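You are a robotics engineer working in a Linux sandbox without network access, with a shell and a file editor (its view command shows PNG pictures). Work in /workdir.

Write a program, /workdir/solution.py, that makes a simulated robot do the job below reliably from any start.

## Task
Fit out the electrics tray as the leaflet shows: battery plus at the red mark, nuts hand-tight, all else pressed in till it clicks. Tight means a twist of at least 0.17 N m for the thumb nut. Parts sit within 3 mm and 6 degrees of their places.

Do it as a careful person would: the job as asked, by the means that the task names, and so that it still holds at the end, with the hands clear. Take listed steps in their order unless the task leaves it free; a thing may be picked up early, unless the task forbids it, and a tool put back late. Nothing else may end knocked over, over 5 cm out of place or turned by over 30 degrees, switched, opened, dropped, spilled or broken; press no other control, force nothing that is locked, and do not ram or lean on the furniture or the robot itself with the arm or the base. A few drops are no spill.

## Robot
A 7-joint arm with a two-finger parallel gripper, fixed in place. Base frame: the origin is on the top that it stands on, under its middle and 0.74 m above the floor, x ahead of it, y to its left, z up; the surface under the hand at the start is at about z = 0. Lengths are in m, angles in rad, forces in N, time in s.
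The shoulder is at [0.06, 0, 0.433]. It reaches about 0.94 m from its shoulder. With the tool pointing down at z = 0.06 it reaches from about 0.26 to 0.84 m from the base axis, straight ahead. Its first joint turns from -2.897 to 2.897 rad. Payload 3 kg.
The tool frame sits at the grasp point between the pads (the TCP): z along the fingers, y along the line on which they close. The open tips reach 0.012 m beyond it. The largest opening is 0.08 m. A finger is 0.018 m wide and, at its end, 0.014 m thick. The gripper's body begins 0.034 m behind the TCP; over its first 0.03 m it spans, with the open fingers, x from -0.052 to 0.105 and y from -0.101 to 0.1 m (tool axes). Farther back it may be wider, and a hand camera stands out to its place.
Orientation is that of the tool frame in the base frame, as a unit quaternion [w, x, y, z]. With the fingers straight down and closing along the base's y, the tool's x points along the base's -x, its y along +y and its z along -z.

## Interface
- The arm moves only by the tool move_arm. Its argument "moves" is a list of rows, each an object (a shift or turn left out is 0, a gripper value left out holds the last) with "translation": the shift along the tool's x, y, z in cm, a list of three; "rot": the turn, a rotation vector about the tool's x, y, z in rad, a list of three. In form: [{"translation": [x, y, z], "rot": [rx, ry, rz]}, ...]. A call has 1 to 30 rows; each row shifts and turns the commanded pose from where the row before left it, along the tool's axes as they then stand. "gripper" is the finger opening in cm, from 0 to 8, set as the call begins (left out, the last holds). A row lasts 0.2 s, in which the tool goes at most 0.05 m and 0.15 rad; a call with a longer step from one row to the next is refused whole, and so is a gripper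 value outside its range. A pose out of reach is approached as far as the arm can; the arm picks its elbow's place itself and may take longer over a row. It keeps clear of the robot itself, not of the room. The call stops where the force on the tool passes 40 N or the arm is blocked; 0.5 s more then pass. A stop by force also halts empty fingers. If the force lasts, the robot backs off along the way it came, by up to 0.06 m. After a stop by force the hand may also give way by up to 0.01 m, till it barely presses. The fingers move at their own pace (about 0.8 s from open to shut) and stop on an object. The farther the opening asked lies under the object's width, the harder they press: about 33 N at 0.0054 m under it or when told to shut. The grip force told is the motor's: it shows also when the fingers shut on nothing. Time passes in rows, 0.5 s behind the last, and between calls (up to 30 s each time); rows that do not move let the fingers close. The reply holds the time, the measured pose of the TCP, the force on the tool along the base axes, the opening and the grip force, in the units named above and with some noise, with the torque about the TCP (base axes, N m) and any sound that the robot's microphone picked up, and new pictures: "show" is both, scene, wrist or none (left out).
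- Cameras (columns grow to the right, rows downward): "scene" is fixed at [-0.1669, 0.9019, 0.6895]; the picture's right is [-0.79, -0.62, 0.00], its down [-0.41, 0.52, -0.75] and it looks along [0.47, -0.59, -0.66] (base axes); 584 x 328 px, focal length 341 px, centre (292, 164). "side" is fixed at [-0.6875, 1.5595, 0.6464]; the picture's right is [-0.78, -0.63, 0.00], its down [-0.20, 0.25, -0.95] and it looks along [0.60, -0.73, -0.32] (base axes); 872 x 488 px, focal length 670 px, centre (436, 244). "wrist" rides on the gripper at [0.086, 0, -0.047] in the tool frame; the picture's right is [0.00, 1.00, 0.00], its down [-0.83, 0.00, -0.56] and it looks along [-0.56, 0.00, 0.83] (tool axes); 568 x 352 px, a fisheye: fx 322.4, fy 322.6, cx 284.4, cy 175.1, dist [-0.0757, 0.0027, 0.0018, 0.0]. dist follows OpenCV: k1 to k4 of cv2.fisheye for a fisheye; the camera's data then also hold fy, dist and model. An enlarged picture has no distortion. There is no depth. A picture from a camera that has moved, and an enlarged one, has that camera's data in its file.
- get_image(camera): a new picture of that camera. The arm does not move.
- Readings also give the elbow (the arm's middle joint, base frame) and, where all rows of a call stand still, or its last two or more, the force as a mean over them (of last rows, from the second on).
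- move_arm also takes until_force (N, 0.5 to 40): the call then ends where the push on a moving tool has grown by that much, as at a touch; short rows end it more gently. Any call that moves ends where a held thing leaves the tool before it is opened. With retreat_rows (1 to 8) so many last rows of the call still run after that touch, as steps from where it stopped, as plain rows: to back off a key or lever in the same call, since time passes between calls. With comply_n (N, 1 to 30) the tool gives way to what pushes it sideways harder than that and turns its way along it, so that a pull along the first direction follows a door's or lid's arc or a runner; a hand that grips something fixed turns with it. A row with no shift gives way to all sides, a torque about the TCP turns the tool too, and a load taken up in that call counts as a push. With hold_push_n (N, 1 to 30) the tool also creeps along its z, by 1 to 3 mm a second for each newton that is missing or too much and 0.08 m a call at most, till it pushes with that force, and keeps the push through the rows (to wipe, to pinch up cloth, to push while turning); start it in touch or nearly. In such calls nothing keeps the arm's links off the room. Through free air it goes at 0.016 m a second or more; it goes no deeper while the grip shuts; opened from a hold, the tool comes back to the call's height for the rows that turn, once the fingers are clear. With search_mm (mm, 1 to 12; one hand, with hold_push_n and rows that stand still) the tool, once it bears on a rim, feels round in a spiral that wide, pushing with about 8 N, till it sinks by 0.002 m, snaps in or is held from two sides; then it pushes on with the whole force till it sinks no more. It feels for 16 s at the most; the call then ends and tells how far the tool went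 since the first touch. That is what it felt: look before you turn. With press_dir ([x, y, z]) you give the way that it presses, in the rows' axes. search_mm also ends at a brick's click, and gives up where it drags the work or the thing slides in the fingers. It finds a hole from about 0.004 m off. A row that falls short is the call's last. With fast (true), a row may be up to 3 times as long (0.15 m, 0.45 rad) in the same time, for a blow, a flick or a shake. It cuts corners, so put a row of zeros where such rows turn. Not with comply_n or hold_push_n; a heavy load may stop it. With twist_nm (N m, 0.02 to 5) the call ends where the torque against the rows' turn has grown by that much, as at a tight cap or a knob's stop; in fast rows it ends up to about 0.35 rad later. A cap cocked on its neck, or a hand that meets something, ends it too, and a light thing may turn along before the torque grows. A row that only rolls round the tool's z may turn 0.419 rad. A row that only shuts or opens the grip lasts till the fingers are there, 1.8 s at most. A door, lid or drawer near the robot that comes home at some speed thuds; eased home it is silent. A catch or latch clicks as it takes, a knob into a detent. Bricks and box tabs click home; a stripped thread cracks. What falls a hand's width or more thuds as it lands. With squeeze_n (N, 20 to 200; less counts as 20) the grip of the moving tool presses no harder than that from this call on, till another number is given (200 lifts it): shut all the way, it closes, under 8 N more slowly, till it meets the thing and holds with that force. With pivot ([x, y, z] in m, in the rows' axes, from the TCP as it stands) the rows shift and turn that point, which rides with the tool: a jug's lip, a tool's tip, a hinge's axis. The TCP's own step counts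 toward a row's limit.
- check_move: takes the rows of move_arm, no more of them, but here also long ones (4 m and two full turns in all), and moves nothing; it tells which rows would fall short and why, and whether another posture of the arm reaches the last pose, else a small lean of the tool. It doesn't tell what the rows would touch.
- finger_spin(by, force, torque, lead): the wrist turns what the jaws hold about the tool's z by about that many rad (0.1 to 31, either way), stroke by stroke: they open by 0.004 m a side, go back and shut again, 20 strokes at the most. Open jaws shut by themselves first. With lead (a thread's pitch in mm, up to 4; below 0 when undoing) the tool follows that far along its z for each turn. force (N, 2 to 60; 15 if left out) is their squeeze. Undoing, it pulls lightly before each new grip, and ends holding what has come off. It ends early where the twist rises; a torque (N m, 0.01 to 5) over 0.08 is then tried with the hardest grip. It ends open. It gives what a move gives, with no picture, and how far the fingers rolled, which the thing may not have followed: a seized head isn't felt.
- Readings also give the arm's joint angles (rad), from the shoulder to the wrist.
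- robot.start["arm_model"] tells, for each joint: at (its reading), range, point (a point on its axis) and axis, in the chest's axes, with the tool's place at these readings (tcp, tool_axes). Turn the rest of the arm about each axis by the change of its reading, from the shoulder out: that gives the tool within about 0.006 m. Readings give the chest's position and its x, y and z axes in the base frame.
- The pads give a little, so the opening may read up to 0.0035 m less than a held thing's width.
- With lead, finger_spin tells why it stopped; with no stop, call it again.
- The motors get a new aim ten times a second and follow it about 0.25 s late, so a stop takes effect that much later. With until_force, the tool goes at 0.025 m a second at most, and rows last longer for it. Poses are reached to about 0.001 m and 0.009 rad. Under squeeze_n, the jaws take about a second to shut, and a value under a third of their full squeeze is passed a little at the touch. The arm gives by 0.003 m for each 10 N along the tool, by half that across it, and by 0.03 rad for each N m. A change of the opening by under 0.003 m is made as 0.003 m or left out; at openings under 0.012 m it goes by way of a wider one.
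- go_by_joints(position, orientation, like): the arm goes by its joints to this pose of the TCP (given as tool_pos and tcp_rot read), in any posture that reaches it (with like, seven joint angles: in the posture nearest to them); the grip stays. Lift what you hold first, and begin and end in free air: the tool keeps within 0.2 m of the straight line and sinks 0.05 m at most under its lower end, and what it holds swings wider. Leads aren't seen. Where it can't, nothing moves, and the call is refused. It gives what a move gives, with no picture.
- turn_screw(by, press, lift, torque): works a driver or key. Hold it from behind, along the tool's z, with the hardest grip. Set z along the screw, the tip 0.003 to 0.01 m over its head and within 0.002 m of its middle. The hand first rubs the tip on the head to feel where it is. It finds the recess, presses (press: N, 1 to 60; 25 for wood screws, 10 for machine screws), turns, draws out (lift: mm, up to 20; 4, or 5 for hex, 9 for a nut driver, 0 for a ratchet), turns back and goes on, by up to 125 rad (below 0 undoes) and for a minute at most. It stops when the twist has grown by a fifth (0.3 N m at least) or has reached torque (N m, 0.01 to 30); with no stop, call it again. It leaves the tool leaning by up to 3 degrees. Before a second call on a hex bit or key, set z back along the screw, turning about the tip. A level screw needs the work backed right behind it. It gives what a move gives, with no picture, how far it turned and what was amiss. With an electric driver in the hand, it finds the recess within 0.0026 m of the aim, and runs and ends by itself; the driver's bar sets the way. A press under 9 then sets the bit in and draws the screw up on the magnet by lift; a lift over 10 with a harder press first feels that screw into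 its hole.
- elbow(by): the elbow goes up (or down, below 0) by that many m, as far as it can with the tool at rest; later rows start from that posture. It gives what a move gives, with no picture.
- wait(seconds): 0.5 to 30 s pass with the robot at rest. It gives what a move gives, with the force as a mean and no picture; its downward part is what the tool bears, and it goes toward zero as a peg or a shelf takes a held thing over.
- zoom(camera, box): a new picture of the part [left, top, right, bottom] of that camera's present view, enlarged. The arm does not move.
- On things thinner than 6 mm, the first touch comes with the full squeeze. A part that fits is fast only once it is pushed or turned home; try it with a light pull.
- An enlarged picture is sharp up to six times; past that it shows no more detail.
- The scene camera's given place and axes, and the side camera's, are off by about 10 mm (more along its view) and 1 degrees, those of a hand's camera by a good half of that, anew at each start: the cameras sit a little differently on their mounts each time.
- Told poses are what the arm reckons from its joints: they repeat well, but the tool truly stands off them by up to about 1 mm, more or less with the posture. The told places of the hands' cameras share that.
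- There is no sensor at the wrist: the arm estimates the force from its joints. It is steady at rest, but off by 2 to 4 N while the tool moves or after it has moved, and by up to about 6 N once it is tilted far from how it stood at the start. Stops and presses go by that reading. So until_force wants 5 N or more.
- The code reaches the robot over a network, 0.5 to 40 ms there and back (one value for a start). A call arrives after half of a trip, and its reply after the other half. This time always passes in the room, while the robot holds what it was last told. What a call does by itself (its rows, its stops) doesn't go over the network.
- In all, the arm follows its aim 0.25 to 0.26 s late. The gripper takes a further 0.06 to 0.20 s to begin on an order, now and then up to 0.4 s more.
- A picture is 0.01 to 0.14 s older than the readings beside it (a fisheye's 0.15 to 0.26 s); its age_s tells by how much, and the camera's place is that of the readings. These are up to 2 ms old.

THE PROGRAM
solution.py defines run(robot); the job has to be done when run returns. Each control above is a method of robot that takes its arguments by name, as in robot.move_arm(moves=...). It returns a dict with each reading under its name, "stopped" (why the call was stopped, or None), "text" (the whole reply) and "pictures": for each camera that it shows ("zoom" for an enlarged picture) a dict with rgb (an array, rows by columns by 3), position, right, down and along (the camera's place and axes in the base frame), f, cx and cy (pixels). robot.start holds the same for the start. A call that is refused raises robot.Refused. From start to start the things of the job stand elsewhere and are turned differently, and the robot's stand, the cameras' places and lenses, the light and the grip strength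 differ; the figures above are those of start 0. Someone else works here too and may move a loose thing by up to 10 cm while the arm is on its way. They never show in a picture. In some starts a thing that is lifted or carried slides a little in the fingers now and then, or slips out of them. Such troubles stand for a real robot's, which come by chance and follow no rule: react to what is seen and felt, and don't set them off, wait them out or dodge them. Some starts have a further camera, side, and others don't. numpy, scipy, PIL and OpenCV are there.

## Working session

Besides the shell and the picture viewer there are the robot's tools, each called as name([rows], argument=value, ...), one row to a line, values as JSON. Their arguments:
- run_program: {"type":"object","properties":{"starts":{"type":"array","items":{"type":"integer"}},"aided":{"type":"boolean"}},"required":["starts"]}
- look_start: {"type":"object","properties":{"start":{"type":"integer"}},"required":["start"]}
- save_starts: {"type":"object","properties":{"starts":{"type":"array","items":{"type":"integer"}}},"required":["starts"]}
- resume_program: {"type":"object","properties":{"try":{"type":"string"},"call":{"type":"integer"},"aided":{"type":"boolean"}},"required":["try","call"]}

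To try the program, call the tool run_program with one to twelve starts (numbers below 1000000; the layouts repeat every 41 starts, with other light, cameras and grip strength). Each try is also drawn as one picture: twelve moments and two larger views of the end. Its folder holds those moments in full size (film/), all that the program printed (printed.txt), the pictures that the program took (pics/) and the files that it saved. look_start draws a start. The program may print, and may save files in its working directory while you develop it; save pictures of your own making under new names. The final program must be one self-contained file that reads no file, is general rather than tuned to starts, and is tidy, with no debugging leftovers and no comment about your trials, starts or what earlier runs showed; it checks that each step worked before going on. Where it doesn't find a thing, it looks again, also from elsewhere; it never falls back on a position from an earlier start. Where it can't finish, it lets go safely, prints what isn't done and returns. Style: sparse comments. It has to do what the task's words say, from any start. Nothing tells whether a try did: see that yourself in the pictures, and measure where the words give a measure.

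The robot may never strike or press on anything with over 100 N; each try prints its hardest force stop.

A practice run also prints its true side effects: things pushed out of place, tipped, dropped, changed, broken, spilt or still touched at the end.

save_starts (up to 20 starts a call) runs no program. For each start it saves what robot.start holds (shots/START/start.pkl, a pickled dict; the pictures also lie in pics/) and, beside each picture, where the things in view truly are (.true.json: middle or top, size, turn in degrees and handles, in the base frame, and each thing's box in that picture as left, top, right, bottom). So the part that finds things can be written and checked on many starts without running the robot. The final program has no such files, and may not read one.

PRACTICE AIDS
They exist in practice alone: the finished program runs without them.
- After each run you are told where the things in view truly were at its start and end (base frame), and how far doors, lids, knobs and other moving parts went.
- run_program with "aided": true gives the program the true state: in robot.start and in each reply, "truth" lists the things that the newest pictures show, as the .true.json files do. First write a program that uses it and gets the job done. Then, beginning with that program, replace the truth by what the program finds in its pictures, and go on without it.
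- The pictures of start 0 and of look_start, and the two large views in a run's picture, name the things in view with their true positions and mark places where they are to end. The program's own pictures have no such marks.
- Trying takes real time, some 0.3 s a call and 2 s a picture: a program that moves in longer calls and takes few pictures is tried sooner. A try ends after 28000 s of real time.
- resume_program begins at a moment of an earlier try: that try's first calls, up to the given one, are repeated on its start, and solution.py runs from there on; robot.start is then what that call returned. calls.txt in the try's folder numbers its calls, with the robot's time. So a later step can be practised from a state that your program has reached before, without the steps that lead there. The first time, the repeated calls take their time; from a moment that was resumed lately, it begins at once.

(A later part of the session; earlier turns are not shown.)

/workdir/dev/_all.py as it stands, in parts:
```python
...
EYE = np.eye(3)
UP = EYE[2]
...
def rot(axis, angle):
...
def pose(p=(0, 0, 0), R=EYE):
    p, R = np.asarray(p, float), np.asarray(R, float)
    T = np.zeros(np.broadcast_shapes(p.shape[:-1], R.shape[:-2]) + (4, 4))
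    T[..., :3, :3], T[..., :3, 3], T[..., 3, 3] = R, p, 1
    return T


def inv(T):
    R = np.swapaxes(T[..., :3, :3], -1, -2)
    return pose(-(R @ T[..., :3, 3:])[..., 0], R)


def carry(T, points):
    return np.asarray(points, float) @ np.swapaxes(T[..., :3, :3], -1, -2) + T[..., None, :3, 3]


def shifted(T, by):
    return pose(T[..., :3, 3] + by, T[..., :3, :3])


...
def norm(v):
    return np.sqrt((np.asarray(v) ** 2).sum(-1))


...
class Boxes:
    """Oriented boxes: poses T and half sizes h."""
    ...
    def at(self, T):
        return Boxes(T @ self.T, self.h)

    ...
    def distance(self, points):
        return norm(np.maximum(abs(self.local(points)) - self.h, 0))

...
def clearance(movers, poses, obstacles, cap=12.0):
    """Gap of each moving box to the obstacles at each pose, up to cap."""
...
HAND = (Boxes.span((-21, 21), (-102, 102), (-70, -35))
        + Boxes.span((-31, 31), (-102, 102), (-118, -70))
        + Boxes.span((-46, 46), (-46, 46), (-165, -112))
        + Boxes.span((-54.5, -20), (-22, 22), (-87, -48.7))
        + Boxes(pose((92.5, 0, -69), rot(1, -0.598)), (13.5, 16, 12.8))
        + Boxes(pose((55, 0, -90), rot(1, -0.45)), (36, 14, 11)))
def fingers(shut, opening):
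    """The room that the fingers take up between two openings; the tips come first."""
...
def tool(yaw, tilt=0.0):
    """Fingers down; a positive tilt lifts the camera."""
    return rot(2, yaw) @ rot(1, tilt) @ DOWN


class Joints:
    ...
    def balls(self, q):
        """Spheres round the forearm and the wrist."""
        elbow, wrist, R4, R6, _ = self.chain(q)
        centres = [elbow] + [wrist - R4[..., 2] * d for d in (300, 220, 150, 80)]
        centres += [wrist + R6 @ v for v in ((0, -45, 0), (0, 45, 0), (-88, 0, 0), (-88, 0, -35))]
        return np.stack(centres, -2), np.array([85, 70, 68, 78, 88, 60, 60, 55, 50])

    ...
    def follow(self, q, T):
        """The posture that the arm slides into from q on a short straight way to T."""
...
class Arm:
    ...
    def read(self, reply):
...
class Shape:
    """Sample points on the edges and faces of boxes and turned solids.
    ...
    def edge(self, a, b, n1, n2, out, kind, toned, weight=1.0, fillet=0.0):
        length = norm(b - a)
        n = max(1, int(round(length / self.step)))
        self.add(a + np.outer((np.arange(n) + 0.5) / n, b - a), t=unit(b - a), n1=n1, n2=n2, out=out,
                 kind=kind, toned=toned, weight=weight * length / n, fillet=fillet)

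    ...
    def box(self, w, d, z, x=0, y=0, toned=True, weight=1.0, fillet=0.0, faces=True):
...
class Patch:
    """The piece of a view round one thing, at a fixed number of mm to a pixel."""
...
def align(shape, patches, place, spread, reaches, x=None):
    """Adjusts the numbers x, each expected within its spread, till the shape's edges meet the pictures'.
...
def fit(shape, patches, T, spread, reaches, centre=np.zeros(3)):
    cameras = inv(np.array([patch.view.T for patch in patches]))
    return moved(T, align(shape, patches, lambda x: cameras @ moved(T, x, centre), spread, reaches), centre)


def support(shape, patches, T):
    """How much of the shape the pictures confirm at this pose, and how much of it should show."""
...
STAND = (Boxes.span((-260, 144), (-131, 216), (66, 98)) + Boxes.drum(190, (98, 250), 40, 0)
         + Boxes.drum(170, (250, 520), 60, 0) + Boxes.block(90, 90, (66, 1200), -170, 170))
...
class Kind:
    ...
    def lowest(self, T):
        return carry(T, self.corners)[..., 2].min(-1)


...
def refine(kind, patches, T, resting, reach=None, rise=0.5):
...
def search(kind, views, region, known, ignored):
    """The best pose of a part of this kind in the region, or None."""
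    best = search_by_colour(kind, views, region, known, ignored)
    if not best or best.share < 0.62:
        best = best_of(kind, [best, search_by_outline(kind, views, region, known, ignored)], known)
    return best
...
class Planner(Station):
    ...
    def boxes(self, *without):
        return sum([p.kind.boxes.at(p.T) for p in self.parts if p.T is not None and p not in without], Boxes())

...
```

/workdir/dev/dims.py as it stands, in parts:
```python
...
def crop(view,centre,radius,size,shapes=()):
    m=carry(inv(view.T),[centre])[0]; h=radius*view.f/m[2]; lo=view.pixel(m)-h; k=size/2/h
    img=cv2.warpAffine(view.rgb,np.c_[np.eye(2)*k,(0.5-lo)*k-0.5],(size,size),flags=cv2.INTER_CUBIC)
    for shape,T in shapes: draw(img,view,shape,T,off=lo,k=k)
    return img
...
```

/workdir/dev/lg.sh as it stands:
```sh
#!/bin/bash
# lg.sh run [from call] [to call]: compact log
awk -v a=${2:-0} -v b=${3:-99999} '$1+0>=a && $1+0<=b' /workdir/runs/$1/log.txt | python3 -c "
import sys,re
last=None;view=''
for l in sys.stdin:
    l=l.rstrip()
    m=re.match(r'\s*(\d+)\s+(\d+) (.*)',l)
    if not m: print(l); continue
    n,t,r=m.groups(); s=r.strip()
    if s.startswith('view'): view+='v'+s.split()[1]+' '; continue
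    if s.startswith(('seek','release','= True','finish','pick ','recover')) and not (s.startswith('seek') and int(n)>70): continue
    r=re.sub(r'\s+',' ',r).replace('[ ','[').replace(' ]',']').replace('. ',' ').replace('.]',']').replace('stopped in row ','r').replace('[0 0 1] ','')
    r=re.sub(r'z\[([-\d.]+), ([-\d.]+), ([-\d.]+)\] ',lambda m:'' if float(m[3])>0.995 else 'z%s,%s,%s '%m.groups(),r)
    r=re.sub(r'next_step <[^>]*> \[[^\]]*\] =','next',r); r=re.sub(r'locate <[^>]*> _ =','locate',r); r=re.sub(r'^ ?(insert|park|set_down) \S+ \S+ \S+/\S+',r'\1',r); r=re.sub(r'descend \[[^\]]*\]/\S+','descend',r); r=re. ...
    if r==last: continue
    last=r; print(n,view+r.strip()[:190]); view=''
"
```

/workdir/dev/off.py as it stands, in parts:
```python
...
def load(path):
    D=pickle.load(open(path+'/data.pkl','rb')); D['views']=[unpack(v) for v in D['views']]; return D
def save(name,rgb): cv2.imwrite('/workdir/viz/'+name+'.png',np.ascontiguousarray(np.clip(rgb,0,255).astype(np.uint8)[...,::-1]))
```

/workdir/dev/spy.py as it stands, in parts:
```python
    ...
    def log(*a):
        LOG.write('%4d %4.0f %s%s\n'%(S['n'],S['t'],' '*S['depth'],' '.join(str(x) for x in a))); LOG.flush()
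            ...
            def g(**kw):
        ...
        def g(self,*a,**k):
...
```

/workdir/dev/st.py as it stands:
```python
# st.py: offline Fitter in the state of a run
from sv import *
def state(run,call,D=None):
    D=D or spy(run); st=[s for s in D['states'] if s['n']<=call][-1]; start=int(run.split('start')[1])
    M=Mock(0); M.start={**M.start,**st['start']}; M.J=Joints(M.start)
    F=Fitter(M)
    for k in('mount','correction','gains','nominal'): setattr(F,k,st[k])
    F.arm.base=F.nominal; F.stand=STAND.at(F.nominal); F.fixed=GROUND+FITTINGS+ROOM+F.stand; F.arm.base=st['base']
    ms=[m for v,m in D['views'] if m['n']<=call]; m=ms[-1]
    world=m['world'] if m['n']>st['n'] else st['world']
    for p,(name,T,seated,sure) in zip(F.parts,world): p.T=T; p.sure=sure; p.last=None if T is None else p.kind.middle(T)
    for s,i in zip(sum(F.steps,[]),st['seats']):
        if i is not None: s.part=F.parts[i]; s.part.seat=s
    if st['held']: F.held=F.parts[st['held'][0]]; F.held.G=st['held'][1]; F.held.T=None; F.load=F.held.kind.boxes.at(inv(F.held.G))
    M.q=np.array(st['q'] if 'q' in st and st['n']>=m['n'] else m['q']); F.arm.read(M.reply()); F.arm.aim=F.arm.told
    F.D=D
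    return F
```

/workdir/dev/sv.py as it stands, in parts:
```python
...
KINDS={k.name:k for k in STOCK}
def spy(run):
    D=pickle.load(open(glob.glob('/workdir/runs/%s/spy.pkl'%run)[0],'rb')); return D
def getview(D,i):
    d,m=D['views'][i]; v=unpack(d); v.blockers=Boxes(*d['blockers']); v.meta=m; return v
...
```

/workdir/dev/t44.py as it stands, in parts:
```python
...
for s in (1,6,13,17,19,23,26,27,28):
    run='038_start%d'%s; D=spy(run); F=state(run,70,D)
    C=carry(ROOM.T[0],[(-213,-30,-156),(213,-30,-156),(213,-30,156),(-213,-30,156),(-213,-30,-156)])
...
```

```bash
cd /workdir/dev; export OMP_NUM_THREADS=1 OPENBLAS_NUM_THREADS=1; cat > t47.py <<'E'
from st import *
import re
np.set_printoptions(precision=1,suppress=True,linewidth=200)
F=state('038_start1',59); J=F.joints
out=pickle.load(open('../runs/039_start1/body.pkl','rb'))
rows=[]
for yaw,tilt,z,q,t in out:
    m=re.search(r'\(row (\d+): (.*?); short by ([\d.]+) m and ([\d.]+)',t)
    if not m: print('%.2f %.2f'%(yaw,tilt),z,t[:60]); continue
    n=int(m[1]); x=330-8*(n-1)+float(m[3])*1000
    if n==1: continue
    R=tool(yaw,tilt)
    for p in [(330,80,zz) for zz in np.linspace(150,z,6)]+[(xx,80,z) for xx in np.linspace(330,x,8)]:
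        q=J.follow(q,pose(p,R))
        if q is None: break
    if q is None: print('nofollow'); continue
    T=pose((x,80,z),R); g=clearance(fingers(26,26)+HAND,T,STAND,99)[0]; c,r=J.balls(q); b=(STAND.distance(c).min(-1)-r)
    rows.append((T,q))
    print('%4.0f %4.0f %d x=%.0f'%(np.degrees(yaw),np.degrees(tilt),z,x),m[2][-12:],'fing %.0f'%g[:6].min(),'hand',g[6:].round().astype(int),'balls %d(%d)'%(b.min(),b.argmin()),q[3:6])
pickle.dump(rows,open('/tmp/rows.pkl','wb'))
E
python3 t47.py
```

```text
   0    0 20 x=258 robot's body fing 99 hand [93 83 67 99  3 22] balls 68(7) [2.7 2.4 0.4]
   0    0 55 x=235 robot's body fing 80 hand [70 60 44 99  8 21] balls 45(7) [2.8 2.4 0.3]
   0   40 20 x=175 robot's body fing 43 hand [37 52 72 78 17 26] balls 34(5) [2.8 0.5 0.3]
   0   40 55 x=181 robot's body fing 26 hand [43 61 83 84 21 27] balls 39(5) [2.9 0.5 0.4]
   0  -40 55 x=315 robot's body fing 99 hand [99 72 39 99 46 46] balls -7(8) [ 2.8 -2.8  0.8]
   0   20 20 x=222 robot's body fing 79 hand [70 73 73 99  5 23] balls 14(6) [ 2.8 -1.1 -0.1]
   0   20 55 x=218 robot's body fing 64 hand [66 69 78 99 20 27] balls 6(6) [ 2.9 -1.1  0. ]
   0  -20 20 x=260 robot's body fing 94 hand [72 51 25 99 -1  1] balls 4(8) [ 2.8 -2.8  0.7]
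   0  -20 55 x=275 robot's body fing 99 hand [87 70 40 99  2 16] balls 14(8) [ 2.8 -2.8  0.6]
  45    0 20 x=236 robot's body fing 56 hand [ 5 -2 34 91  2 18] balls 49(7) [ 2.7 -2.5  0.3]
  45    0 55 x=238 robot's body fing 58 hand [ 7 27 51 93 13 28] balls 48(7) [ 2.8 -2.5  0.3]
  45   40 20 x=205 robot's body fing 43 hand [-3  4 66 78 26 36] balls 76(4) [ 2.8 -0.3  0.4]
  45   40 55 x=207 robot's body fing 36 hand [-5 24 90 80 39 58] balls 71(4) [ 2.8 -0.3  0.5]
  45   20 20 x=218 robot's body fing 48 hand [-2 -2 56 84 11 26] balls 12(5) [ 2.8  1.  -0.1]
  45   20 55 x=223 robot's body fing 49 hand [ 1 31 86 89 17 33] balls 13(5) [2.9 0.9 0. ]
  90    0 20 x=252 robot's body fing 68 hand [ 6  6 62 86 92 94] balls 63(7) [ 2.7 -2.5  0.3]
  90    0 55 x=250 robot's body fing 66 hand [ 4 13 59 84 90 92] balls 59(7) [ 2.7 -2.4  0.2]
  90   40 20 x=253 robot's body fing 69 hand [ 7  7 63 87 93 95] balls 76(6) [ 2.7 -1.2  0.6]
  90   40 55 x=251 robot's body fing 67 hand [ 5  5 61 85 99 93] balls 70(6) [ 2.8 -1.1  0.6]
  90   20 20 x=253 robot's body fing 69 hand [ 7  7 63 87 93 95] balls 68(6) [ 2.7 -1.8  0.3]
  90   20 55 x=250 robot's body fing 66 hand [ 4 12 60 84 90 92] balls 50(6) [ 2.8 -1.7  0.3]
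  90  -20 20 x=252 robot's body fing 68 hand [ 6  6 62 86 92 94] balls 48(5) [2.8 2.3 0.7]
  90  -20 55 x=259 robot's body fing 75 hand [13 13 68 93 99 99] balls 46(5) [2.8 2.2 0.6]
 135    0 20 x=232 robot's body fing 52 hand [ 1 -6 34 34 99 83] balls 45(7) [ 2.7 -2.5  0.4]
 135    0 55 x=239 robot's body fing 59 hand [ 8 10 52 41 99 99] balls 49(7) [ 2.8 -2.5  0.3]
 135   40 20 x=273 robot's body fing 79 hand [ 14 -14   6  44  99  85] balls 32(7) [ 2.7 -1.9  0.7]
 135   40 55 x=267 robot's body fing 73 hand [ 8 -3 19 38 99 85] balls 46(6) [ 2.8 -1.9  0.7]
 135  -40 20 x=205 robot's body fing 43 hand [-3  4 58 38 99 99] balls 33(5) [2.8 1.2 0.3]
 135  -40 55 x=207 robot's body fing 36 hand [-5 15 59 50 99 99] balls 30(5) [2.9 1.1 0.4]
 135   20 20 x=248 robot's body fing 60 hand [  1 -11  16  31  99  83] balls 53(7) [ 2.7 -2.4  0.5]
 135   20 55 x=259 robot's body fing 71 hand [15 12 46 46 99 99] balls 57(7) [ 2.8 -2.3  0.4]
 135  -20 20 x=218 robot's body fing 47 hand [-2 -2 41 34 99 99] balls -28(6) [ 2.9 -0.7 -0.5]
 135  -20 55 x=218 robot's body fing 44 hand [-4  7 40 35 99 99] balls -32(6) [ 3.  -0.8 -0.4]
 180    0 20 x=201 robot's body fing 46 hand [36 26 20  2 99 75] balls 20(7) [ 2.8 -2.6  0.4]
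 180    0 55 x=201 robot's body fing 46 hand [36 27 20  6 99 80] balls 16(7) [ 2.8 -2.5  0.3]
 180   40 55 x=315 robot's body fing 99 hand [99 72 39 73 99 99] balls -7(8) [ 2.8 -2.8  0.8]
 180  -40 20 x=160 robot's body fing 31 hand [22 37 62  6 99 91] balls 19(5) [2.9 0.4 0.3]
 180  -40 55 x=149 robot's body fing 2 hand [11 35 51 16 99 81] balls 7(5) [2.9 0.5 0.3]
 180   20 20 x=247 robot's body fing 81 hand [59 39 12 22 99 87] balls -4(8) [ 2.8 -2.8  0.7]
 180   20 55 x=235 robot's body fing 69 hand [50 30  0 16 99 75] balls -13(8) [ 2.9 -2.8  0.7]
 180  -20 20 x=182 robot's body fing 41 hand [30 33 42  4 99 88] balls -15(6) [ 2.9 -1.1 -0.4]
 180  -20 55 x=162 robot's body fing 12 hand [10 22 22  8 99 77] balls -36(6) [ 3.  -1.1 -0.4]
 225    0 20 x=233 robot's body fing 53 hand [ 2 -5 34 35 99 92] balls 46(7) [ 2.7 -2.5  0.3]
 225    0 55 x=232 robot's body fing 52 hand [ 1 27 47 34 99 95] balls 42(7) [ 2.8 -2.5  0.3]
 225   40 20 x=305 robot's body fing 99 hand [46 18 34 69 99 99] balls 9(8) [2.7 2.6 0.6]
 225   40 55 x=292 robot's body fing 98 hand [33 19 24 60 99 99] balls -11(8) [2.8 2.6 0.6]
 225  -40 20 x=206 robot's body fing 44 hand [-2  5 67 39 99 99] balls 77(4) [ 2.7 -0.3  0.4]
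 225  -40 55 x=207 robot's body fing 36 hand [-5 24 90 50 99 99] balls 71(4) [ 2.8 -0.3  0.5]
 225  -20 20 x=219 robot's body fing 49 hand [-1 -1 56 35 99 99] balls 42(6) [ 2.7 -1.5  0.1]
 225  -20 55 x=219 robot's body fing 45 hand [-3 29 83 35 99 99] balls 24(6) [ 2.9 -1.3  0.2]
 270    0 20 x=250 robot's body fing 66 hand [ 4  4 60 84 90 92] balls 61(7) [ 2.7 -2.5  0.3]
 270    0 55 x=250 robot's body fing 66 hand [ 4 13 59 84 90 92] balls 59(7) [ 2.7 -2.4  0.2]
 270   40 20 x=249 robot's body fing 65 hand [ 3  3 59 83 89 91] balls 44(5) [2.7 1.9 0.7]
 270   40 55 x=250 robot's body fing 66 hand [ 4  4 59 84 99 92] balls 35(5) [2.8 1.9 0.7]
 270  -40 20 x=249 robot's body fing 65 hand [ 3  3 59 83 89 91] balls 75(6) [ 2.7 -1.2  0.6]
 270  -40 55 x=250 robot's body fing 66 hand [ 4  4 60 84 90 92] balls 70(6) [ 2.8 -1.1  0.6]
 270   20 20 x=249 robot's body fing 65 hand [ 3  3 59 83 89 91] balls 54(8) [2.7 2.4 0.5]
 270   20 55 x=250 robot's body fing 66 hand [ 4 12 59 84 90 92] balls 50(7) [2.8 2.3 0.5]
 270  -20 20 x=249 robot's body fing 65 hand [ 3  3 59 83 89 91] balls 65(6) [ 2.7 -1.9  0.3]
 270  -20 55 x=250 robot's body fing 66 hand [ 4 12 60 84 90 92] balls 50(6) [ 2.8 -1.7  0.3]
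 315    0 20 x=236 robot's body fing 56 hand [ 5 -2 34 78  2 18] balls 49(7) [ 2.7 -2.5  0.3]
 315    0 55 x=241 robot's body fing 61 hand [10 12 54 96 19 34] balls 50(7) [ 2.7 -2.5  0.2]
 315   40 20 x=206 robot's body fing 44 hand [-2  5 58 79 26 37] balls 41(5) [2.7 1.4 0.5]
 315   40 55 x=207 robot's body fing 36 hand [-5 15 59 69 61 66] balls 35(5) [2.8 1.3 0.6]
 315  -40 20 x=283 robot's body fing 89 hand [24 -4 15 95 46 51] balls 36(7) [ 2.7 -2.   0.7]
 315  -40 55 x=264 robot's body fing 70 hand [ 5 -5 17 84 21 23] balls 44(6) [ 2.8 -1.9  0.7]
 315   20 20 x=219 robot's body fing 48 hand [-1 -1 42 76 12 27] balls 57(5) [2.7 2.  0.3]
 315   20 55 x=221 robot's body fing 47 hand [-1 10 42 68 38 46] balls 42(5) [2.8 1.9 0.3]
 315  -20 20 x=254 robot's body fing 66 hand [ 7 -5 22 87 14 18] balls 57(7) [ 2.7 -2.4  0.5]
 315  -20 55 x=251 robot's body fing 63 hand [ 8  9 46 89  5 15] balls 51(7) [ 2.8 -2.3  0.4]
```

```bash
cd /workdir/dev; export OMP_NUM_THREADS=1 OPENBLAS_NUM_THREADS=1; cat > t48.py <<'E'
from st import *
import re
np.set_printoptions(precision=1,suppress=True,linewidth=200)
def vec(s): return np.array(list(map(float,s.split())))
for run in sorted(glob.glob('/workdir/runs/038_*')):
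    run=os.path.basename(run); L=open('../runs/%s/log.txt'%run).read().split('\n'); D=None
    for i,l in enumerate(L):
        if 'the fingers met something' in l and '!' in l:
            j=max(k for k in range(i) if 'descend' in L[k]); k=max(k for k in range(j) if '. move' in L[k])
            call=int(L[j].split()[0]); D=D or spy(run); F=state(run,call,D)
            m=[m for v,m in D['views'] if m['n']<=call][-1]; R=m['tool'][:3,:3]
            p=vec(re.search(r'\[(.*?)\]',L[k])[1]); w=float(re.search(r'w([\d.]+)',L[k])[1])
            T=pose(p,R); movers=fingers(w,w)+HAND
            print(run,call,L[j].split('descend')[1][:70],'| stop',p,'w',w,re.search(r'F (\[.*?\])',L[k])[1])
            print('    fixed',clearance(movers,T,F.fixed,20)[0][:9],*[(q.kind.name,clearance(movers,T,q.kind.boxes.at(q.T),20)[0].min().round(1)) for q in F.parts if q.T is not None and clearance(movers,T,q.kind.boxes.at(q.T),20)[0].min()<6])
E
python3 t48.py
```

```text
038_start1 217  [223.3  19.3  25.2]/y-99,t-6 [0. 0. 1.] 4.67 = 8.37  | stop [223.3  19.2  33.6] w 28.9 [-1.   1.9  1.6]
    fixed [ 1.9  1.8 20.  18.7 20.  20.  20.  20.  20. ]
038_start1 235  [223.3  19.2  25.1]/y-99,t-6 [0. 0. 1.] 4.67 = 7.87  | stop [222.8  18.6  33. ] w 28.9 [-0.7  1.5  1.6]
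    fixed [ 1.6  1.3 20.  18.7 20.  20.  20.  20.  20. ] ('10 A fuse', np.float64(5.9))
038_start27 294  [293.2  34.5  23. ]/y-161,t0 [0. 0. 1.] 4.00 = 3.13  | stop [293.1  34.6  26.1] w 21.9 [ 0.6 -1.4  1.6]
    fixed [ 1.8  5.  12.4 12.4 20.  20.  20.  20.  20. ] ('relay', np.float64(3.1)) ('15 A fuse', np.float64(1.3))
038_start27 513  [211.2 -71.9  32.2]/y-180,t7 [0. 0. 1.] 13.25 = 12.91  | stop [211.1 -71.9  45.1] w 45.8 [ 1.5 -0.9  2.3]
    fixed [14.1 20.  20.  20.  20.  20.   8.8 20.  20. ] ('fuse cover', np.float64(5.7))
038_start28 317  [363.2  18.8  24.1]/y-37,t55 [0. 0. 1.] 5.30 = 6.01  | stop [363.9  18.6  30.1] w 21.8 [-2.3  2.2 -0.1]
    fixed [ 1.5  9.3 15.4 20.  20.  20.  20.   8.9 20. ] ('10 A fuse', np.float64(1.7))
038_start28 332  [361.7  19.8  24.8]/y-218,t-35 [0. 0. 1.] 5.30 = 5.89  | stop [361.7  19.4  30.7] w 21.8 [-1.1  2.2 -0.2]
    fixed [10.8  1.4 20.  17.7 20.  20.  20.  20.  20. ] ('10 A fuse', np.float64(1.6))
038_start28 349  [361.6  20.3  24.9]/y-37,t35 [0. 0. 1.] 5.30 = 6.34  | stop [361.3  19.9  31.2] w 21.8 [-1.8  0.9  1.2]
    fixed [ 1.6 10.9 17.9 20.  20.  20.  20.  20.  20. ] ('10 A fuse', np.float64(2.0))
038_start28 364  [357.3  23.5  24.1]/y-37,t55 [0. 0. 1.] 5.30 = 5.54  | stop [357.2  23.8  29.6] w 21.8 [-1.8  2.9 -0.1]
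    fixed [ 0.5  6.3  9.1 20.  15.1 20.  20.  14.  20. ] ('fuse cover', np.float64(4.7)) ('10 A fuse', np.float64(1.3))
038_start28 380  [363.2  18.9  24. ]/y-37,t55 [0. 0. 1.] 5.30 = 5.83  | stop [363.9  18.7  29.8] w 21.8 [ 0.4  1.6 -1.6]
    fixed [ 1.4  9.2 15.3 20.  20.  20.  20.   9.1 20. ] ('10 A fuse', np.float64(1.5))
038_start28 588  [ 255.2 -104.2   33.3]/y89,t40 [0.  0.6 0.8] 10 = 32.84  | stop [253.5 -81.3  57.1] w 0.0 [-1.   1.5  2.8]
    fixed [20.  20.  20.  20.  20.  20.  -4.8 20.  18.8]
038_start28 609  [ 254.9 -101.8   34.5]/y89,t40 [0.  0.6 0.8] 10 = 30.60  | stop [255.1 -81.6  57.4] w 0.0 [2.3 2.  1.6]
    fixed [ 20.   20.   20.   20.   20.   20.  -27.1 -29.6  14.7]
038_start28 627  [ 254.9 -101.8   34.4]/y89,t40 [0.  0.6 0.8] 10 = 29.81  | stop [254.4 -82.6  57.2] w 0.0 [1.7 0.8 4.4]
    fixed [ 20.   20.   20.   20.   20.   20.  -27.5 -30.2  13.3]
038_start28 648  [ 254.9 -101.8   34.5]/y89,t40 [0.  0.6 0.8] 10 = 30.65  | stop [254.9 -82.5  58.2] w 0.0 [2.3 2.3 1.7]
    fixed [ 20.   20.   20.   20.   20.   20.  -28.2 -30.8  13.3]
038_start6 131  [-98.9 -34.4  52.2]/y-268,t-50 [0. 0. 1.] 7.23 = 4.89  | stop [443.9  88.8  12.6] w 17.7 [-0.6 -0.6  0.4]
    fixed [-2.  -2.1 10.8 10.7 17.5 17.4  4.  17.2 20. ]
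```

```bash
cd /workdir; dev/lg.sh 038_start28 300 345 | cut -c1-200; dev/lg.sh 038_start27 280 312 | cut -c1-200;  dev/lg.sh 038_start27 500 530 | cut -c1-200; grep -E "^ *(30[0-9]|31[0-9]) .*view" runs/038_start28/log.txt
```

```text
303 move [-73 -47.7 50.9] F [-2.1 2.3 4.4] w18.0 ['heard: snap', 'r12: UF']
303 drive = -0.55
308 v41 sighted True ([-67.6 -48 34.5] 0.93 R) ERR[0.4 -0 0.5] tilt 0/2 moved 0.5
308 ###### [10 A fuse -88]
308 next (3.9 10 A fuse P=[363.6 18.8 24.1]/y-37,t55 Slot180^3 w19 )
313 v42 sighted True ([354.3 25.7 11.7] z0.79,-0.61,-0.0 0.94 R) ERR[0.3 -0.3 -0.3] tilt 90/90 moved 0.5
316 move [363.5 18.8 31] F [-2.1 1.4 -0.5] w21.8 ['r6: UF']
317 move [363.9 18.6 30.1] F [-2.3 2.2 -0.1] w21.8 ['r3: UF']
317 descend 5.30 = 6.01
318 !pick Trouble the fingers met something beside the 10 A fuse
318 inspect <10 A fuse [354.3 25.7 11.7]>
324 v43 v44 locate ([354.6 25.7 11.6] z0.79,-0.61,0.0 0.94 R) ERR[0.6 -0.3 -0.4] tilt 89/90
324 next (5.1 10 A fuse P=[361.5 20.4 24.8]/y-217,t-35 Slot211^5 w19 )
328 v45 sighted True ([354.9 25.2 11.6] z0.78,-0.62,0.0 0.94 R) ERR[0.9 -0.8 -0.4] tilt 89/90 moved 0.7
331 move [361.7 19.5 30.7] F [-1.8 2.2 0.1] w21.8 ['r7: UF']
332 move [361.7 19.4 30.7] F [-1.1 2.2 -0.2] w21.8 ['r3: UF']
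332 descend 5.30 = 5.89
333 !pick Trouble the fingers met something beside the 10 A fuse
333 inspect <10 A fuse [354.9 25.2 11.6]>
339 v46 v47 locate ([354.7 25.7 11.7] z0.79,-0.61,-0.0 0.93 R) ERR[0.7 -0.3 -0.3] tilt 90/90
339 next (5.4 10 A fuse P=[361.6 20.4 24.9]/y-37,t35 Slot-98^6 w19 )
344 v48 sighted True ([354.7 25.6 11.7] z0.79,-0.61,-0.0 0.97 R) ERR[0.7 -0.4 -0.3] tilt 90/90 moved 0.1
284 v37 sighted True ([-47.6 -48 34.5] 0.99 R) ERR[0.4 0 0.5] tilt 0/2 moved 2.1
284 ###### [15 A fuse -68]
284 next (6.4 15 A fuse P=[293.2 34.5 23]/y-161,t0 floor w19 )
289 v38 sighted True ([294.8 35.1 11.2] z0.95,0.32,-0.0 0.76 R) ERR[-0.2 0.1 -0.8] tilt 90/90 moved 0.1
293 move [293.2 34.6 26.2] F [0.5 -1.2 1.7] w21.9 ['r6: UF']
294 move [293.1 34.6 26.1] F [0.6 -1.4 1.6] w21.9 ['r3: UF']
294 descend 4.00 = 3.13
295 !pick Trouble the fingers met something beside the 15 A fuse
295 inspect <15 A fuse [294.8 35.1 11.2]>
302 v39 v40 locate ([295 35 11.3] z0.95,0.32,-0.0 0.88 R) ERR[0 -0 -0.7] tilt 90/90
302 next (6.8 15 A fuse P=[293.4 34.4 22.3]/y18,t5 floor w19 )
307 v41 sighted True ([294.8 34.8 11.3] z0.95,0.32,-0.0 0.93 R) ERR[-0.2 -0.2 -0.7] tilt 90/90 moved 0.2
503 v68 v69 locate ([-108 -48 33.5] 0.86 R) ERR[-0 0 -0.5] tilt 0/0
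503 ###### [fuse cover -58]
503 next (3.3 fuse cover P=[211.3 -72 32.2]/y-180,t7 Seat-58^0 w34 )
508 v70 sighted True ([255 -71.9 19.9] 0.99 R) moved 0.1
512 move [211.2 -72.1 45.1] F [0.2 -0.8 1.6] w45.8 ['r5: UF']
513 move [211.1 -71.9 45.1] F [1.5 -0.9 2.3] w45.8 ['r3: UF']
513 descend 13.25 = 12.91
514 !pick Trouble the fingers met something beside the fuse cover
514 inspect <fuse cover [255 -71.9 19.9]>
522 v71 v72 locate ([233.7 -50.3 20.3] 0.75 R)
522 next (2.4 fuse cover P=[204.5 -49.5 34.1]/y-1,t0 Seat-58^0 w34 )
527 v73 sighted True ([233.5 -50.4 20.3] 0.96 R) moved 0.2
 308  429  view 41 (568, 568) drift [0.8 0.4 0.2] tool [-72.7 -47.6  87.5]/y-179,t0
 313  439  view 42 (568, 568) drift [0.8 0.  0.2] tool [363.4  18.3  65.3]/y-37,t55
```

```bash
cd /workdir/dev; export OMP_NUM_THREADS=1 OPENBLAS_NUM_THREADS=1; cat > t49.py <<'E'
from st import *
D=spy('038_start28'); ims=[]
for i in (42,45,48,41):
    v=getview(D,i); m=v.meta; w=v.opening
    sh=Shape(0.7)
    for s in (-1,1): sh.box(18,14,(-9,12),0,s*(w/2+7),faces=False)
    ims.append(crop(v,carry(m['tool'],[(5,0,12)])[0],34,620,[(sh,m['tool'])]))
save('a',np.vstack([np.hstack(ims[:2]),np.hstack(ims[2:])]))
E
python3 t49.py
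```

```text
(no output)
```

View /workdir/viz/a.png

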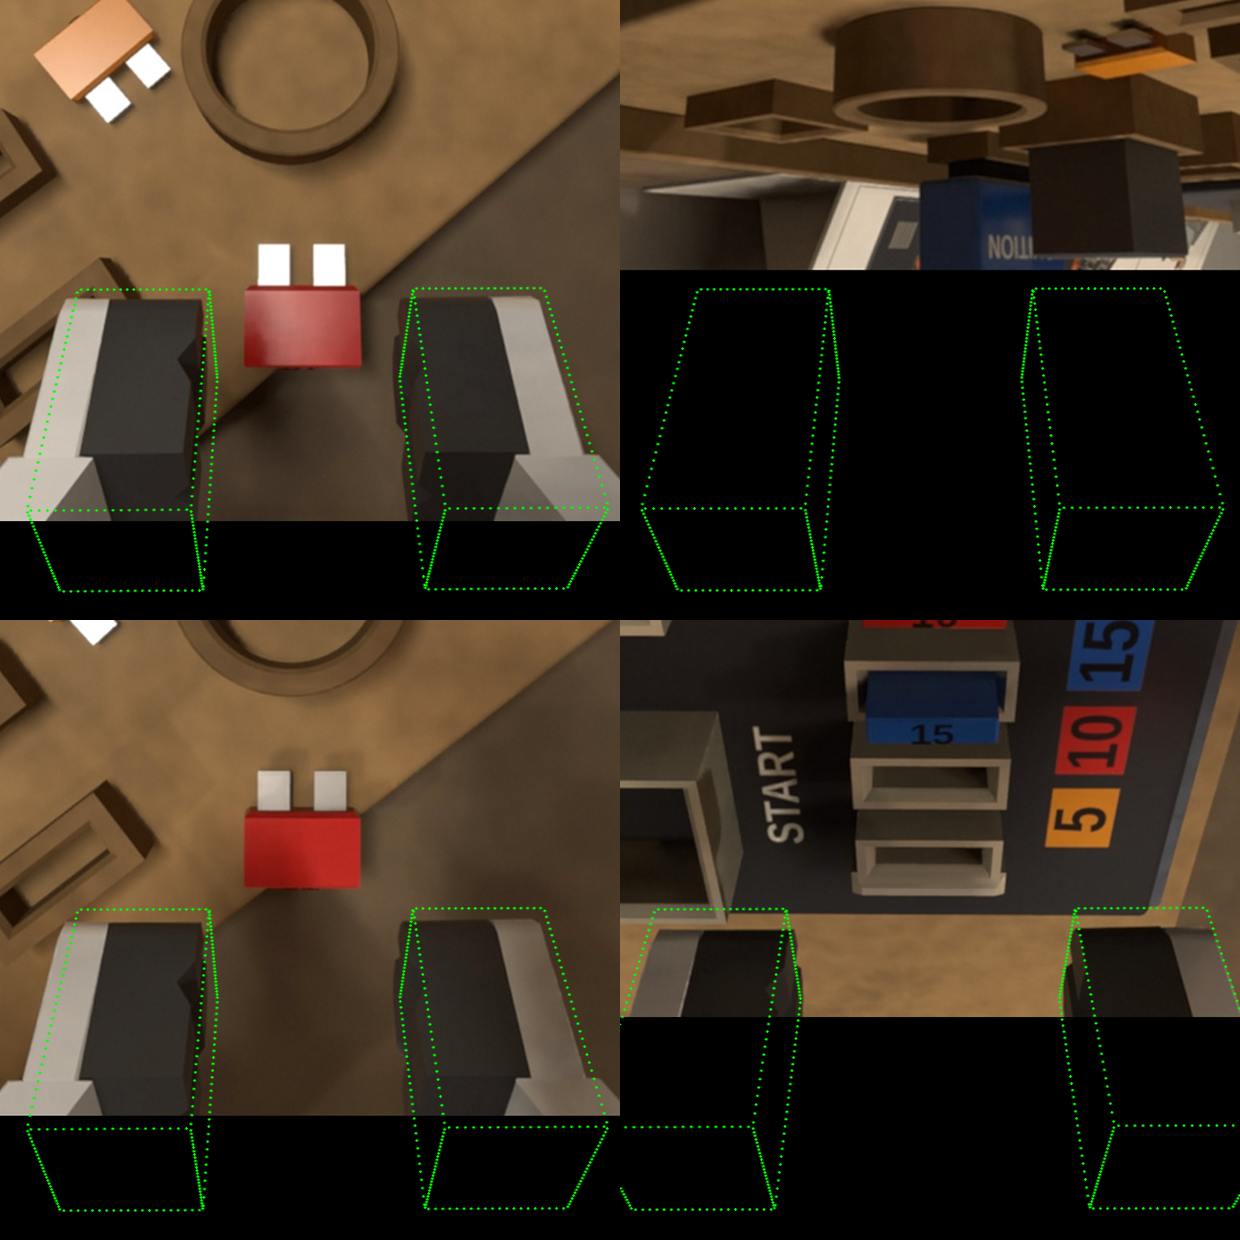

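```bash
cd /workdir/dev; export OMP_NUM_THREADS=1 OPENBLAS_NUM_THREADS=1; cat > t50.py <<'E'
from st import *
np.set_printoptions(precision=2,suppress=True,linewidth=200)
def seam(view,hand,w,side,PAD=9.3):
    sh=Shape(1)
    y=side*(w/2+PAD)
    sh.edge(np.array([9,y,-2.]),np.array([9,y,8.]),EYE[0],EYE[0],side*EYE[1],sh.FLAT,False)
    pa=Patch(view,hand[:3,3],w/2+25,'bright',0.15); pa.blockers=Boxes()
    good,due=support(sh,[pa],hand)
    if due<3: return None
    T=fit(sh,[pa],hand,[3,3,3,1e-6,1e-6,1e-6],(2,1)) if 0 else shifted(hand,hand[:3,1]*align(sh,[pa],lambda x:[inv(view.T)@shifted(hand,hand[:3,1]*x[0])],[2],(2,1.2,0.7))[0])
    good,due=support(sh,[pa],T)
    return (inv(hand)@T)[1,3],good/max(due,1e-6)
for s in (28,1,6,27,23):
    D=spy('038_start%d'%s); out=[]
    for i in range(12,len(D['views'])):
        v=getview(D,i); m=v.meta; hand=v.T@inv(v.mount@D['states'][0]['correction'])@v.told
        r=[seam(v,hand,v.opening,sd) for sd in (-1,1)]
        if None in r: continue
        out.append('%d%s w%.0f %.1f/%.1f%s'%(i,'H' if m.get('held') else '',v.opening,(r[0][0]+r[1][0])/2,(r[1][0]-r[0][0])/2,'' if min(r[0][1],r[1][1])>0.8 else '?'))
    print(s,' | '.join(out[:34]))
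E
python3 t50.py
```

```text
28 13H w18 0.6/-0.1 | 17H w18 0.4/-0.2 | 18H w18 -0.0/-0.2 | 20 w28 -0.8/-0.3? | 24H w18 0.2/-0.1 | 25H w18 0.5/-0.1 | 26H w18 0.3/-0.1 | 30H w18 -0.5/0.2 | 33H w18 0.4/-0.3 | 34H w18 0.7/-0.2 | 40H w18 0.3/-0.4 | 41 w31 0.4/-0.4 | 42 w22 -1.0/0.1 | 48 w22 -1.0/0.1 | 51 w22 -0.8/0.0 | 54 w22 -0.5/0.1 | 57 w22 -0.7/0.3 | 60H w18 0.3/-0.2 | 64H w18 0.2/-0.3 | 65 w31 0.2/-0.3 | 69 w31 -0.7/-0.2 | 70H w18 0.6/-0.2 | 74H w18 0.5/-0.3 | 75 w31 0.3/-0.4
1 15 w31 0.8/0.3 | 17 w31 -0.8/0.2 | 18H w18 0.7/-0.1 | 22H w18 -1.1/0.3 | 26H w4 0.6/0.3 | 27H w4 0.7/0.2 | 28 w8 0.6/0.3 | 35 w29 0.4/-0.4 | 38 w40 -1.2/0.2 | 43 w25 0.3/-0.3 | 46H w18 0.3/-0.1 | 50H w18 -0.9/0.2 | 52 w25 -0.2/-0.4? | 55H w18 0.4/-0.1 | 59H w18 -1.1/0.3 | 60 w31 -1.0/0.2 | 67 w4 1.0/0.0 | 81 w26 0.7/0.3 | 84H w18 0.6/-0.2 | 88H w18 -1.2/0.3 | 89 w31 -0.5/-0.3?
6 14 w31 -0.7/-0.4? | 15H w18 -0.9/0.3 | 25 w17 -0.0/-0.0? | 26H w4 0.8/0.1 | 30H w18 -0.2/-0.2 | 33 w31 -0.3/-0.3 | 34H w18 -0.2/-0.2 | 41H w18 0.0/-0.2 | 45H w4 -1.5/-0.0 | 46H w4 -0.1/0.1? | 47 w17 0.0/-0.1? | 51H w18 -0.6/0.4 | 55H w18 -0.4/-0.3 | 58 w31 -0.2/-0.4 | 59H w18 -0.2/-0.1 | 63H w18 -0.4/-0.2 | 67H w18 -0.2/-0.1 | 72H w18 -0.1/-0.2 | 76H w18 0.0/-0.1 | 79 w31 -0.2/-0.4 | 80H w18 -0.4/-0.2 | 83 w31 -0.4/-0.4 | 84H w18 -0.9/0.3 | 88H w18 -0.2/-0.3 | 92H w18 -0.6/0.4 | 95 w31 -0.3/-0.4 | 96H w18 0.0/-0.3 | 100H w18 -0.8/0.5
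27 12 w31 0.2/-0.0 | 13H w18 -1.1/0.1 | 14 w31 -1.2/0.0 | 15 w22 -0.7/-0.2 | 16H w18 -0.9/0.3 | 17 w31 -1.0/0.2 | 18H w18 0.3/0.1 | 22H w18 -1.3/0.2 | 23H w18 -1.2/-0.0 | 24H w18 -1.3/0.1 | 26 w31 0.1/0.0 | 27 w0 -0.3/-1.0 | 29 w31 -0.6/0.4 | 30H w18 -1.1/0.1 | 31 w31 -0.7/-0.5? | 32H w18 0.1/0.1 | 36H w18 -0.8/-0.5? | 37 w31 -1.3/0.2 | 38 w22 -1.2/0.2 | 41 w22 -0.3/-0.0 | 42H w18 -0.7/0.3 | 43 w31 -0.5/0.3 | 44H w18 -0.8/-0.5? | 47 w31 -0.0/-0.1 | 48H w18 -0.5/-0.5? | 49 w31 -1.3/0.1 | 50 w31 0.2/0.0 | 51H w18 -1.3/0.2 | 52 w31 -1.3/0.1 | 53 w31 -0.0/0.1? | 54H w18 -0.7/-0.6? | 59 w8 -0.9/-0.0 | 60H w4 -1.0/-0.0 | 61 w8 -1.1/-0.0
23 12 w32 -1.0/0.2 | 13H w18 -0.5/0.3 | 17H w18 -0.4/-0.1 | 18 w31 -0.5/-0.3 | 19 w28 0.6/0.1 | 21H w18 -1.0/-0.1 | 22 w31 -1.0/-0.2 | 23H w18 -0.4/0.2 | 27H w18 -0.3/-0.2 | 28 w31 -0.6/-0.3 | 30H w18 0.5/0.2 | 31 w31 -1.2/-0.0 | 32H w18 -0.7/0.2 | 35 w31 -0.5/-0.2 | 36H w18 -0.4/-0.2 | 37H w18 -0.3/-0.2 | 38 w31 -0.2/-0.4 | 40H w18 -1.0/0.2 | 41 w31 -1.3/0.1 | 46 w31 -1.4/0.1 | 47H w18 -0.1/-0.1 | 50 w31 -0.3/-0.2 | 51H w18 -0.4/-0.2 | 52 w31 -0.1/-0.2 | 59H w18 -0.1/-0.2 | 60H w18 0.1/-0.1 | 63H w18 -0.6/-0.2 | 64 w31 -0.4/-0.2 | 71 w31 -0.2/-0.2 | 77 w48 -0.3/-0.4 | 80 w73 -0.5/0.4 | 81H w34 -0.4/0.4 | 82H w33 -0.1/0.3 | 83 w50 -0.6/0.4
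```

```bash
cd /workdir/dev; export OMP_NUM_THREADS=1 OPENBLAS_NUM_THREADS=1; cat > t51.py <<'E'
from st import *
import re
np.set_printoptions(precision=1,suppress=True,linewidth=200)
for s in (1,9,23,6,13,26,27,28,17):
    run='038_start%d'%s; L=open('../runs/%s/log.txt'%run).read().split('\n'); D=spy(run); out=[]
    for i,l in enumerate(L):
        m=re.search(r'inspect <(\d+ A fuse) \[ *(-?\d+)\. +(-48|-10)\. +([\d.]+)\]>',l)
        if not m or int(m[2])%20==12: continue
        j=[k for k in range(i,min(i+12,len(L))) if 'locate' in L[k]]
        if not j: continue
        ids=[int(re.search(r'view (\d+)',x)[1]) for x in L[i:j[0]] if 'view' in x]
        t=re.search(r'z\[([-\d.]+).*tilt (\d+)/(\d+)',L[j[0]])
        if not t: continue
        F=state(run,int(l.split()[0]),D); kind=KINDS[m[1]]; foot=np.array([int(m[2]),int(m[3]),float(m[4])-9.5])
        part=min([p for p in F.parts if p.kind is kind and p.T is not None],key=lambda p:norm(p.T[:3,3]-foot)); part.T=pose(foot)
        patches=F.patches(part,[getview(D,k) for k in ids])
        most=0.45 if foot[2]>20 else 0.28
        fs=[]
        for lean in np.array([-1,-.6,-.3,0,.3,.6,1])*most:
            T=pose(foot+7*UP,rot(1,lean))@pose(-7*UP); T=shifted(T,UP*(foot[2]-kind.lowest(T)))
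            fs.append(refine(kind,patches,T,True,2.5,0.3))
        b=max(fs,key=lambda f:f.score)
        print(s,ids,'true',t[3],'old',t[2] if float(t[1])>0 else '-'+t[2],'new %d'%np.degrees(np.arcsin(b.T[0,2])),b.T[:3,3]-foot,np.array([f.share*100 for f in fs]).round().astype(int))
E
python3 t51.py
```

```text
1 [19, 20] true 26 old 27 new 25 [-3.6  0.3  0.1] [50 53 63 60 63 78 89]
1 [47, 48] true 26 old 19 new 25 [-3.5  0.1  0.1] [49 52 64 52 62 78 88]
1 [56, 57] true 26 old 16 new 25 [-3.6  0.   0.1] [47 49 59 54 60 79 87]
1 [85, 86] true 14 old 14 new 15 [-1.7  0.5 -0.1] [56 59 71 60 84 93 75]
9 [24, 25] true 26 old 19 new 25 [-3.6  0.5  0.1] [52 53 57 55 59 77 86]
9 [33, 34] true 7 old 9 new 7 [-0.4 -0.  -0.1] [49 57 55 73 80 71 68]
9 [42, 43] true 26 old 19 new 25 [-3.6 -0.6  0. ] [45 53 63 63 62 75 90]
9 [53, 54] true 26 old 18 new 25 [-3.6 -0.1  0.1] [42 46 50 55 57 72 82]
9 [62, 63] true 26 old 19 new 25 [-3.5  0.6  0.1] [49 53 60 61 59 77 88]
9 [71, 72] true 12 old 11 new 15 [-1.7 -0.1 -0.2] [52 69 64 72 83 87 78]
23 [14, 15] true 26 old 16 new 25 [-3.6  0.1  0.1] [54 55 64 61 69 78 88]
23 [24, 25] true 26 old 18 new 25 [-3.8  0.7 -0. ] [49 55 62 50 62 76 85]
23 [33, 34] true 0 old -11 new -7 [0.9 0.5 0. ] [72 82 83 66 65 69 65]
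23 [48, 49] true 16 old -13 new -16 [2.  0.  0.1] [87 81 77 57 63 64 64]
6 [16, 17] true 90 old 89 new 15 [-1.7  0.8 -0.2] [42 47 47 50 38 51 44]
6 [27, 28] true 26 old -24 new -25 [ 3.7 -1.5  0.1] [91 69 63 51 49 48 42]
6 [31, 32] true 26 old 32 new 25 [-3.8 -2.6  0. ] [50 53 48 62 59 74 92]
6 [35, 36] true 26 old -18 new -25 [3.6 1.2 0.2] [90 75 68 65 63 56 53]
6 [42, 43] true 0 old -0 new 0 [-0.5  0.2 -0.5] [62 60 82 90 72 62 64]
6 [52, 53] true 0 old -0 new -7 [1.8 0.4 0.1] [58 62 73 73 53 55 51]
6 [56, 57] true 26 old 39 new 25 [-3.8  0.2  0. ] [40 47 37 55 55 67 81]
6 [60, 61] true 0 old -0 new 0 [0.4 0.2 0. ] [43 54 53 70 67 53 57]
6 [64, 65] true 3 old -7 new -7 [ 0.5  0.2 -0. ] [53 60 71 62 54 58 53]
6 [68, 69] true 6 old 175 new -7 [ 0.1 -0.3  0. ] [48 65 69 59 48 54 41]
6 [73, 74] true 4 old -7 new -7 [ 0.5  0.1 -0.1] [54 61 72 61 58 59 52]
6 [77, 78] true 6 old -9 new -7 [ 0.6  0.2 -0. ] [47 58 68 52 50 51 46]
6 [81, 82] true 0 old -0 new 0 [-0.7  1.2 -0.3] [50 50 69 74 57 56 60]
6 [85, 86] true 0 old -0 new 0 [ 0.2  0.6 -0.2] [60 57 74 74 64 59 51]
6 [89, 90] true 0 old -4 new 0 [-1.  -0.1 -0.1] [51 51 69 68 54 56 57]
6 [93, 94] true 12 old 9 new 7 [ 0.1  0.5 -0.1] [52 60 52 63 74 71 59]
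6 [97, 98] true 0 old -0 new 0 [ 0.7  0.3 -0.1] [41 54 42 76 71 51 61]
13 [14, 15] true 26 old 24 new 25 [-3.9  0.6 -0. ] [41 56 55 56 53 58 82]
13 [24, 25] true 26 old 15 new 25 [-3.3  0.9  0.1] [46 52 64 54 63 73 76]
13 [38, 39] true 16 old -8 new -16 [2.3 0.2 0.2] [89 76 74 61 59 53 57]
26 [21, 22] true 26 old 19 new 25 [-3.7 -0.1  0.1] [48 48 57 49 55 70 80]
26 [33, 34] true 16 old -12 new -16 [ 2.1 -0.1 -0.1] [85 82 76 55 60 62 62]
26 [47, 48] true 16 old -11 new -9 [ 0.9  0.  -0.6] [82 88 73 64 60 69 67]
27 [19, 20] true 26 old 19 new 25 [-3.6  0.6  0.1] [47 48 59 47 53 70 82]
27 [33, 34] true 26 old 19 new 25 [-3.6  0.2  0.1] [51 50 62 53 57 77 92]
27 [45, 46] true 16 old -12 new -9 [ 1.1  0.1 -0.2] [83 84 75 57 62 67 62]
28 [14, 15] true 26 old 35 new 25 [-3.9 -0.7  0.1] [53 59 56 64 57 69 88]
28 [27, 28] true 26 old 38 new 25 [-4.  -0.4  0.4] [48 59 53 60 57 70 85]
28 [61, 62] true 0 old -0 new 0 [-0.2 -0.4 -0.1] [60 61 76 86 84 72 62]
28 [71, 72] true 11 old -6 new -4 [ 0.2 -0.3 -0.2] [77 88 88 71 66 62 67]
17 [25, 26] true 26 old -65 new -25 [4.2 0.6 0.6] [88 69 57 61 55 62 50]
17 [44, 45] true 26 old 17 new 25 [-3.5  0.5  0.1] [41 50 63 56 62 79 86]
17 [65, 66] true 26 old 17 new 25 [-3.5  0.2  0.2] [46 59 63 50 60 72 81]
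```

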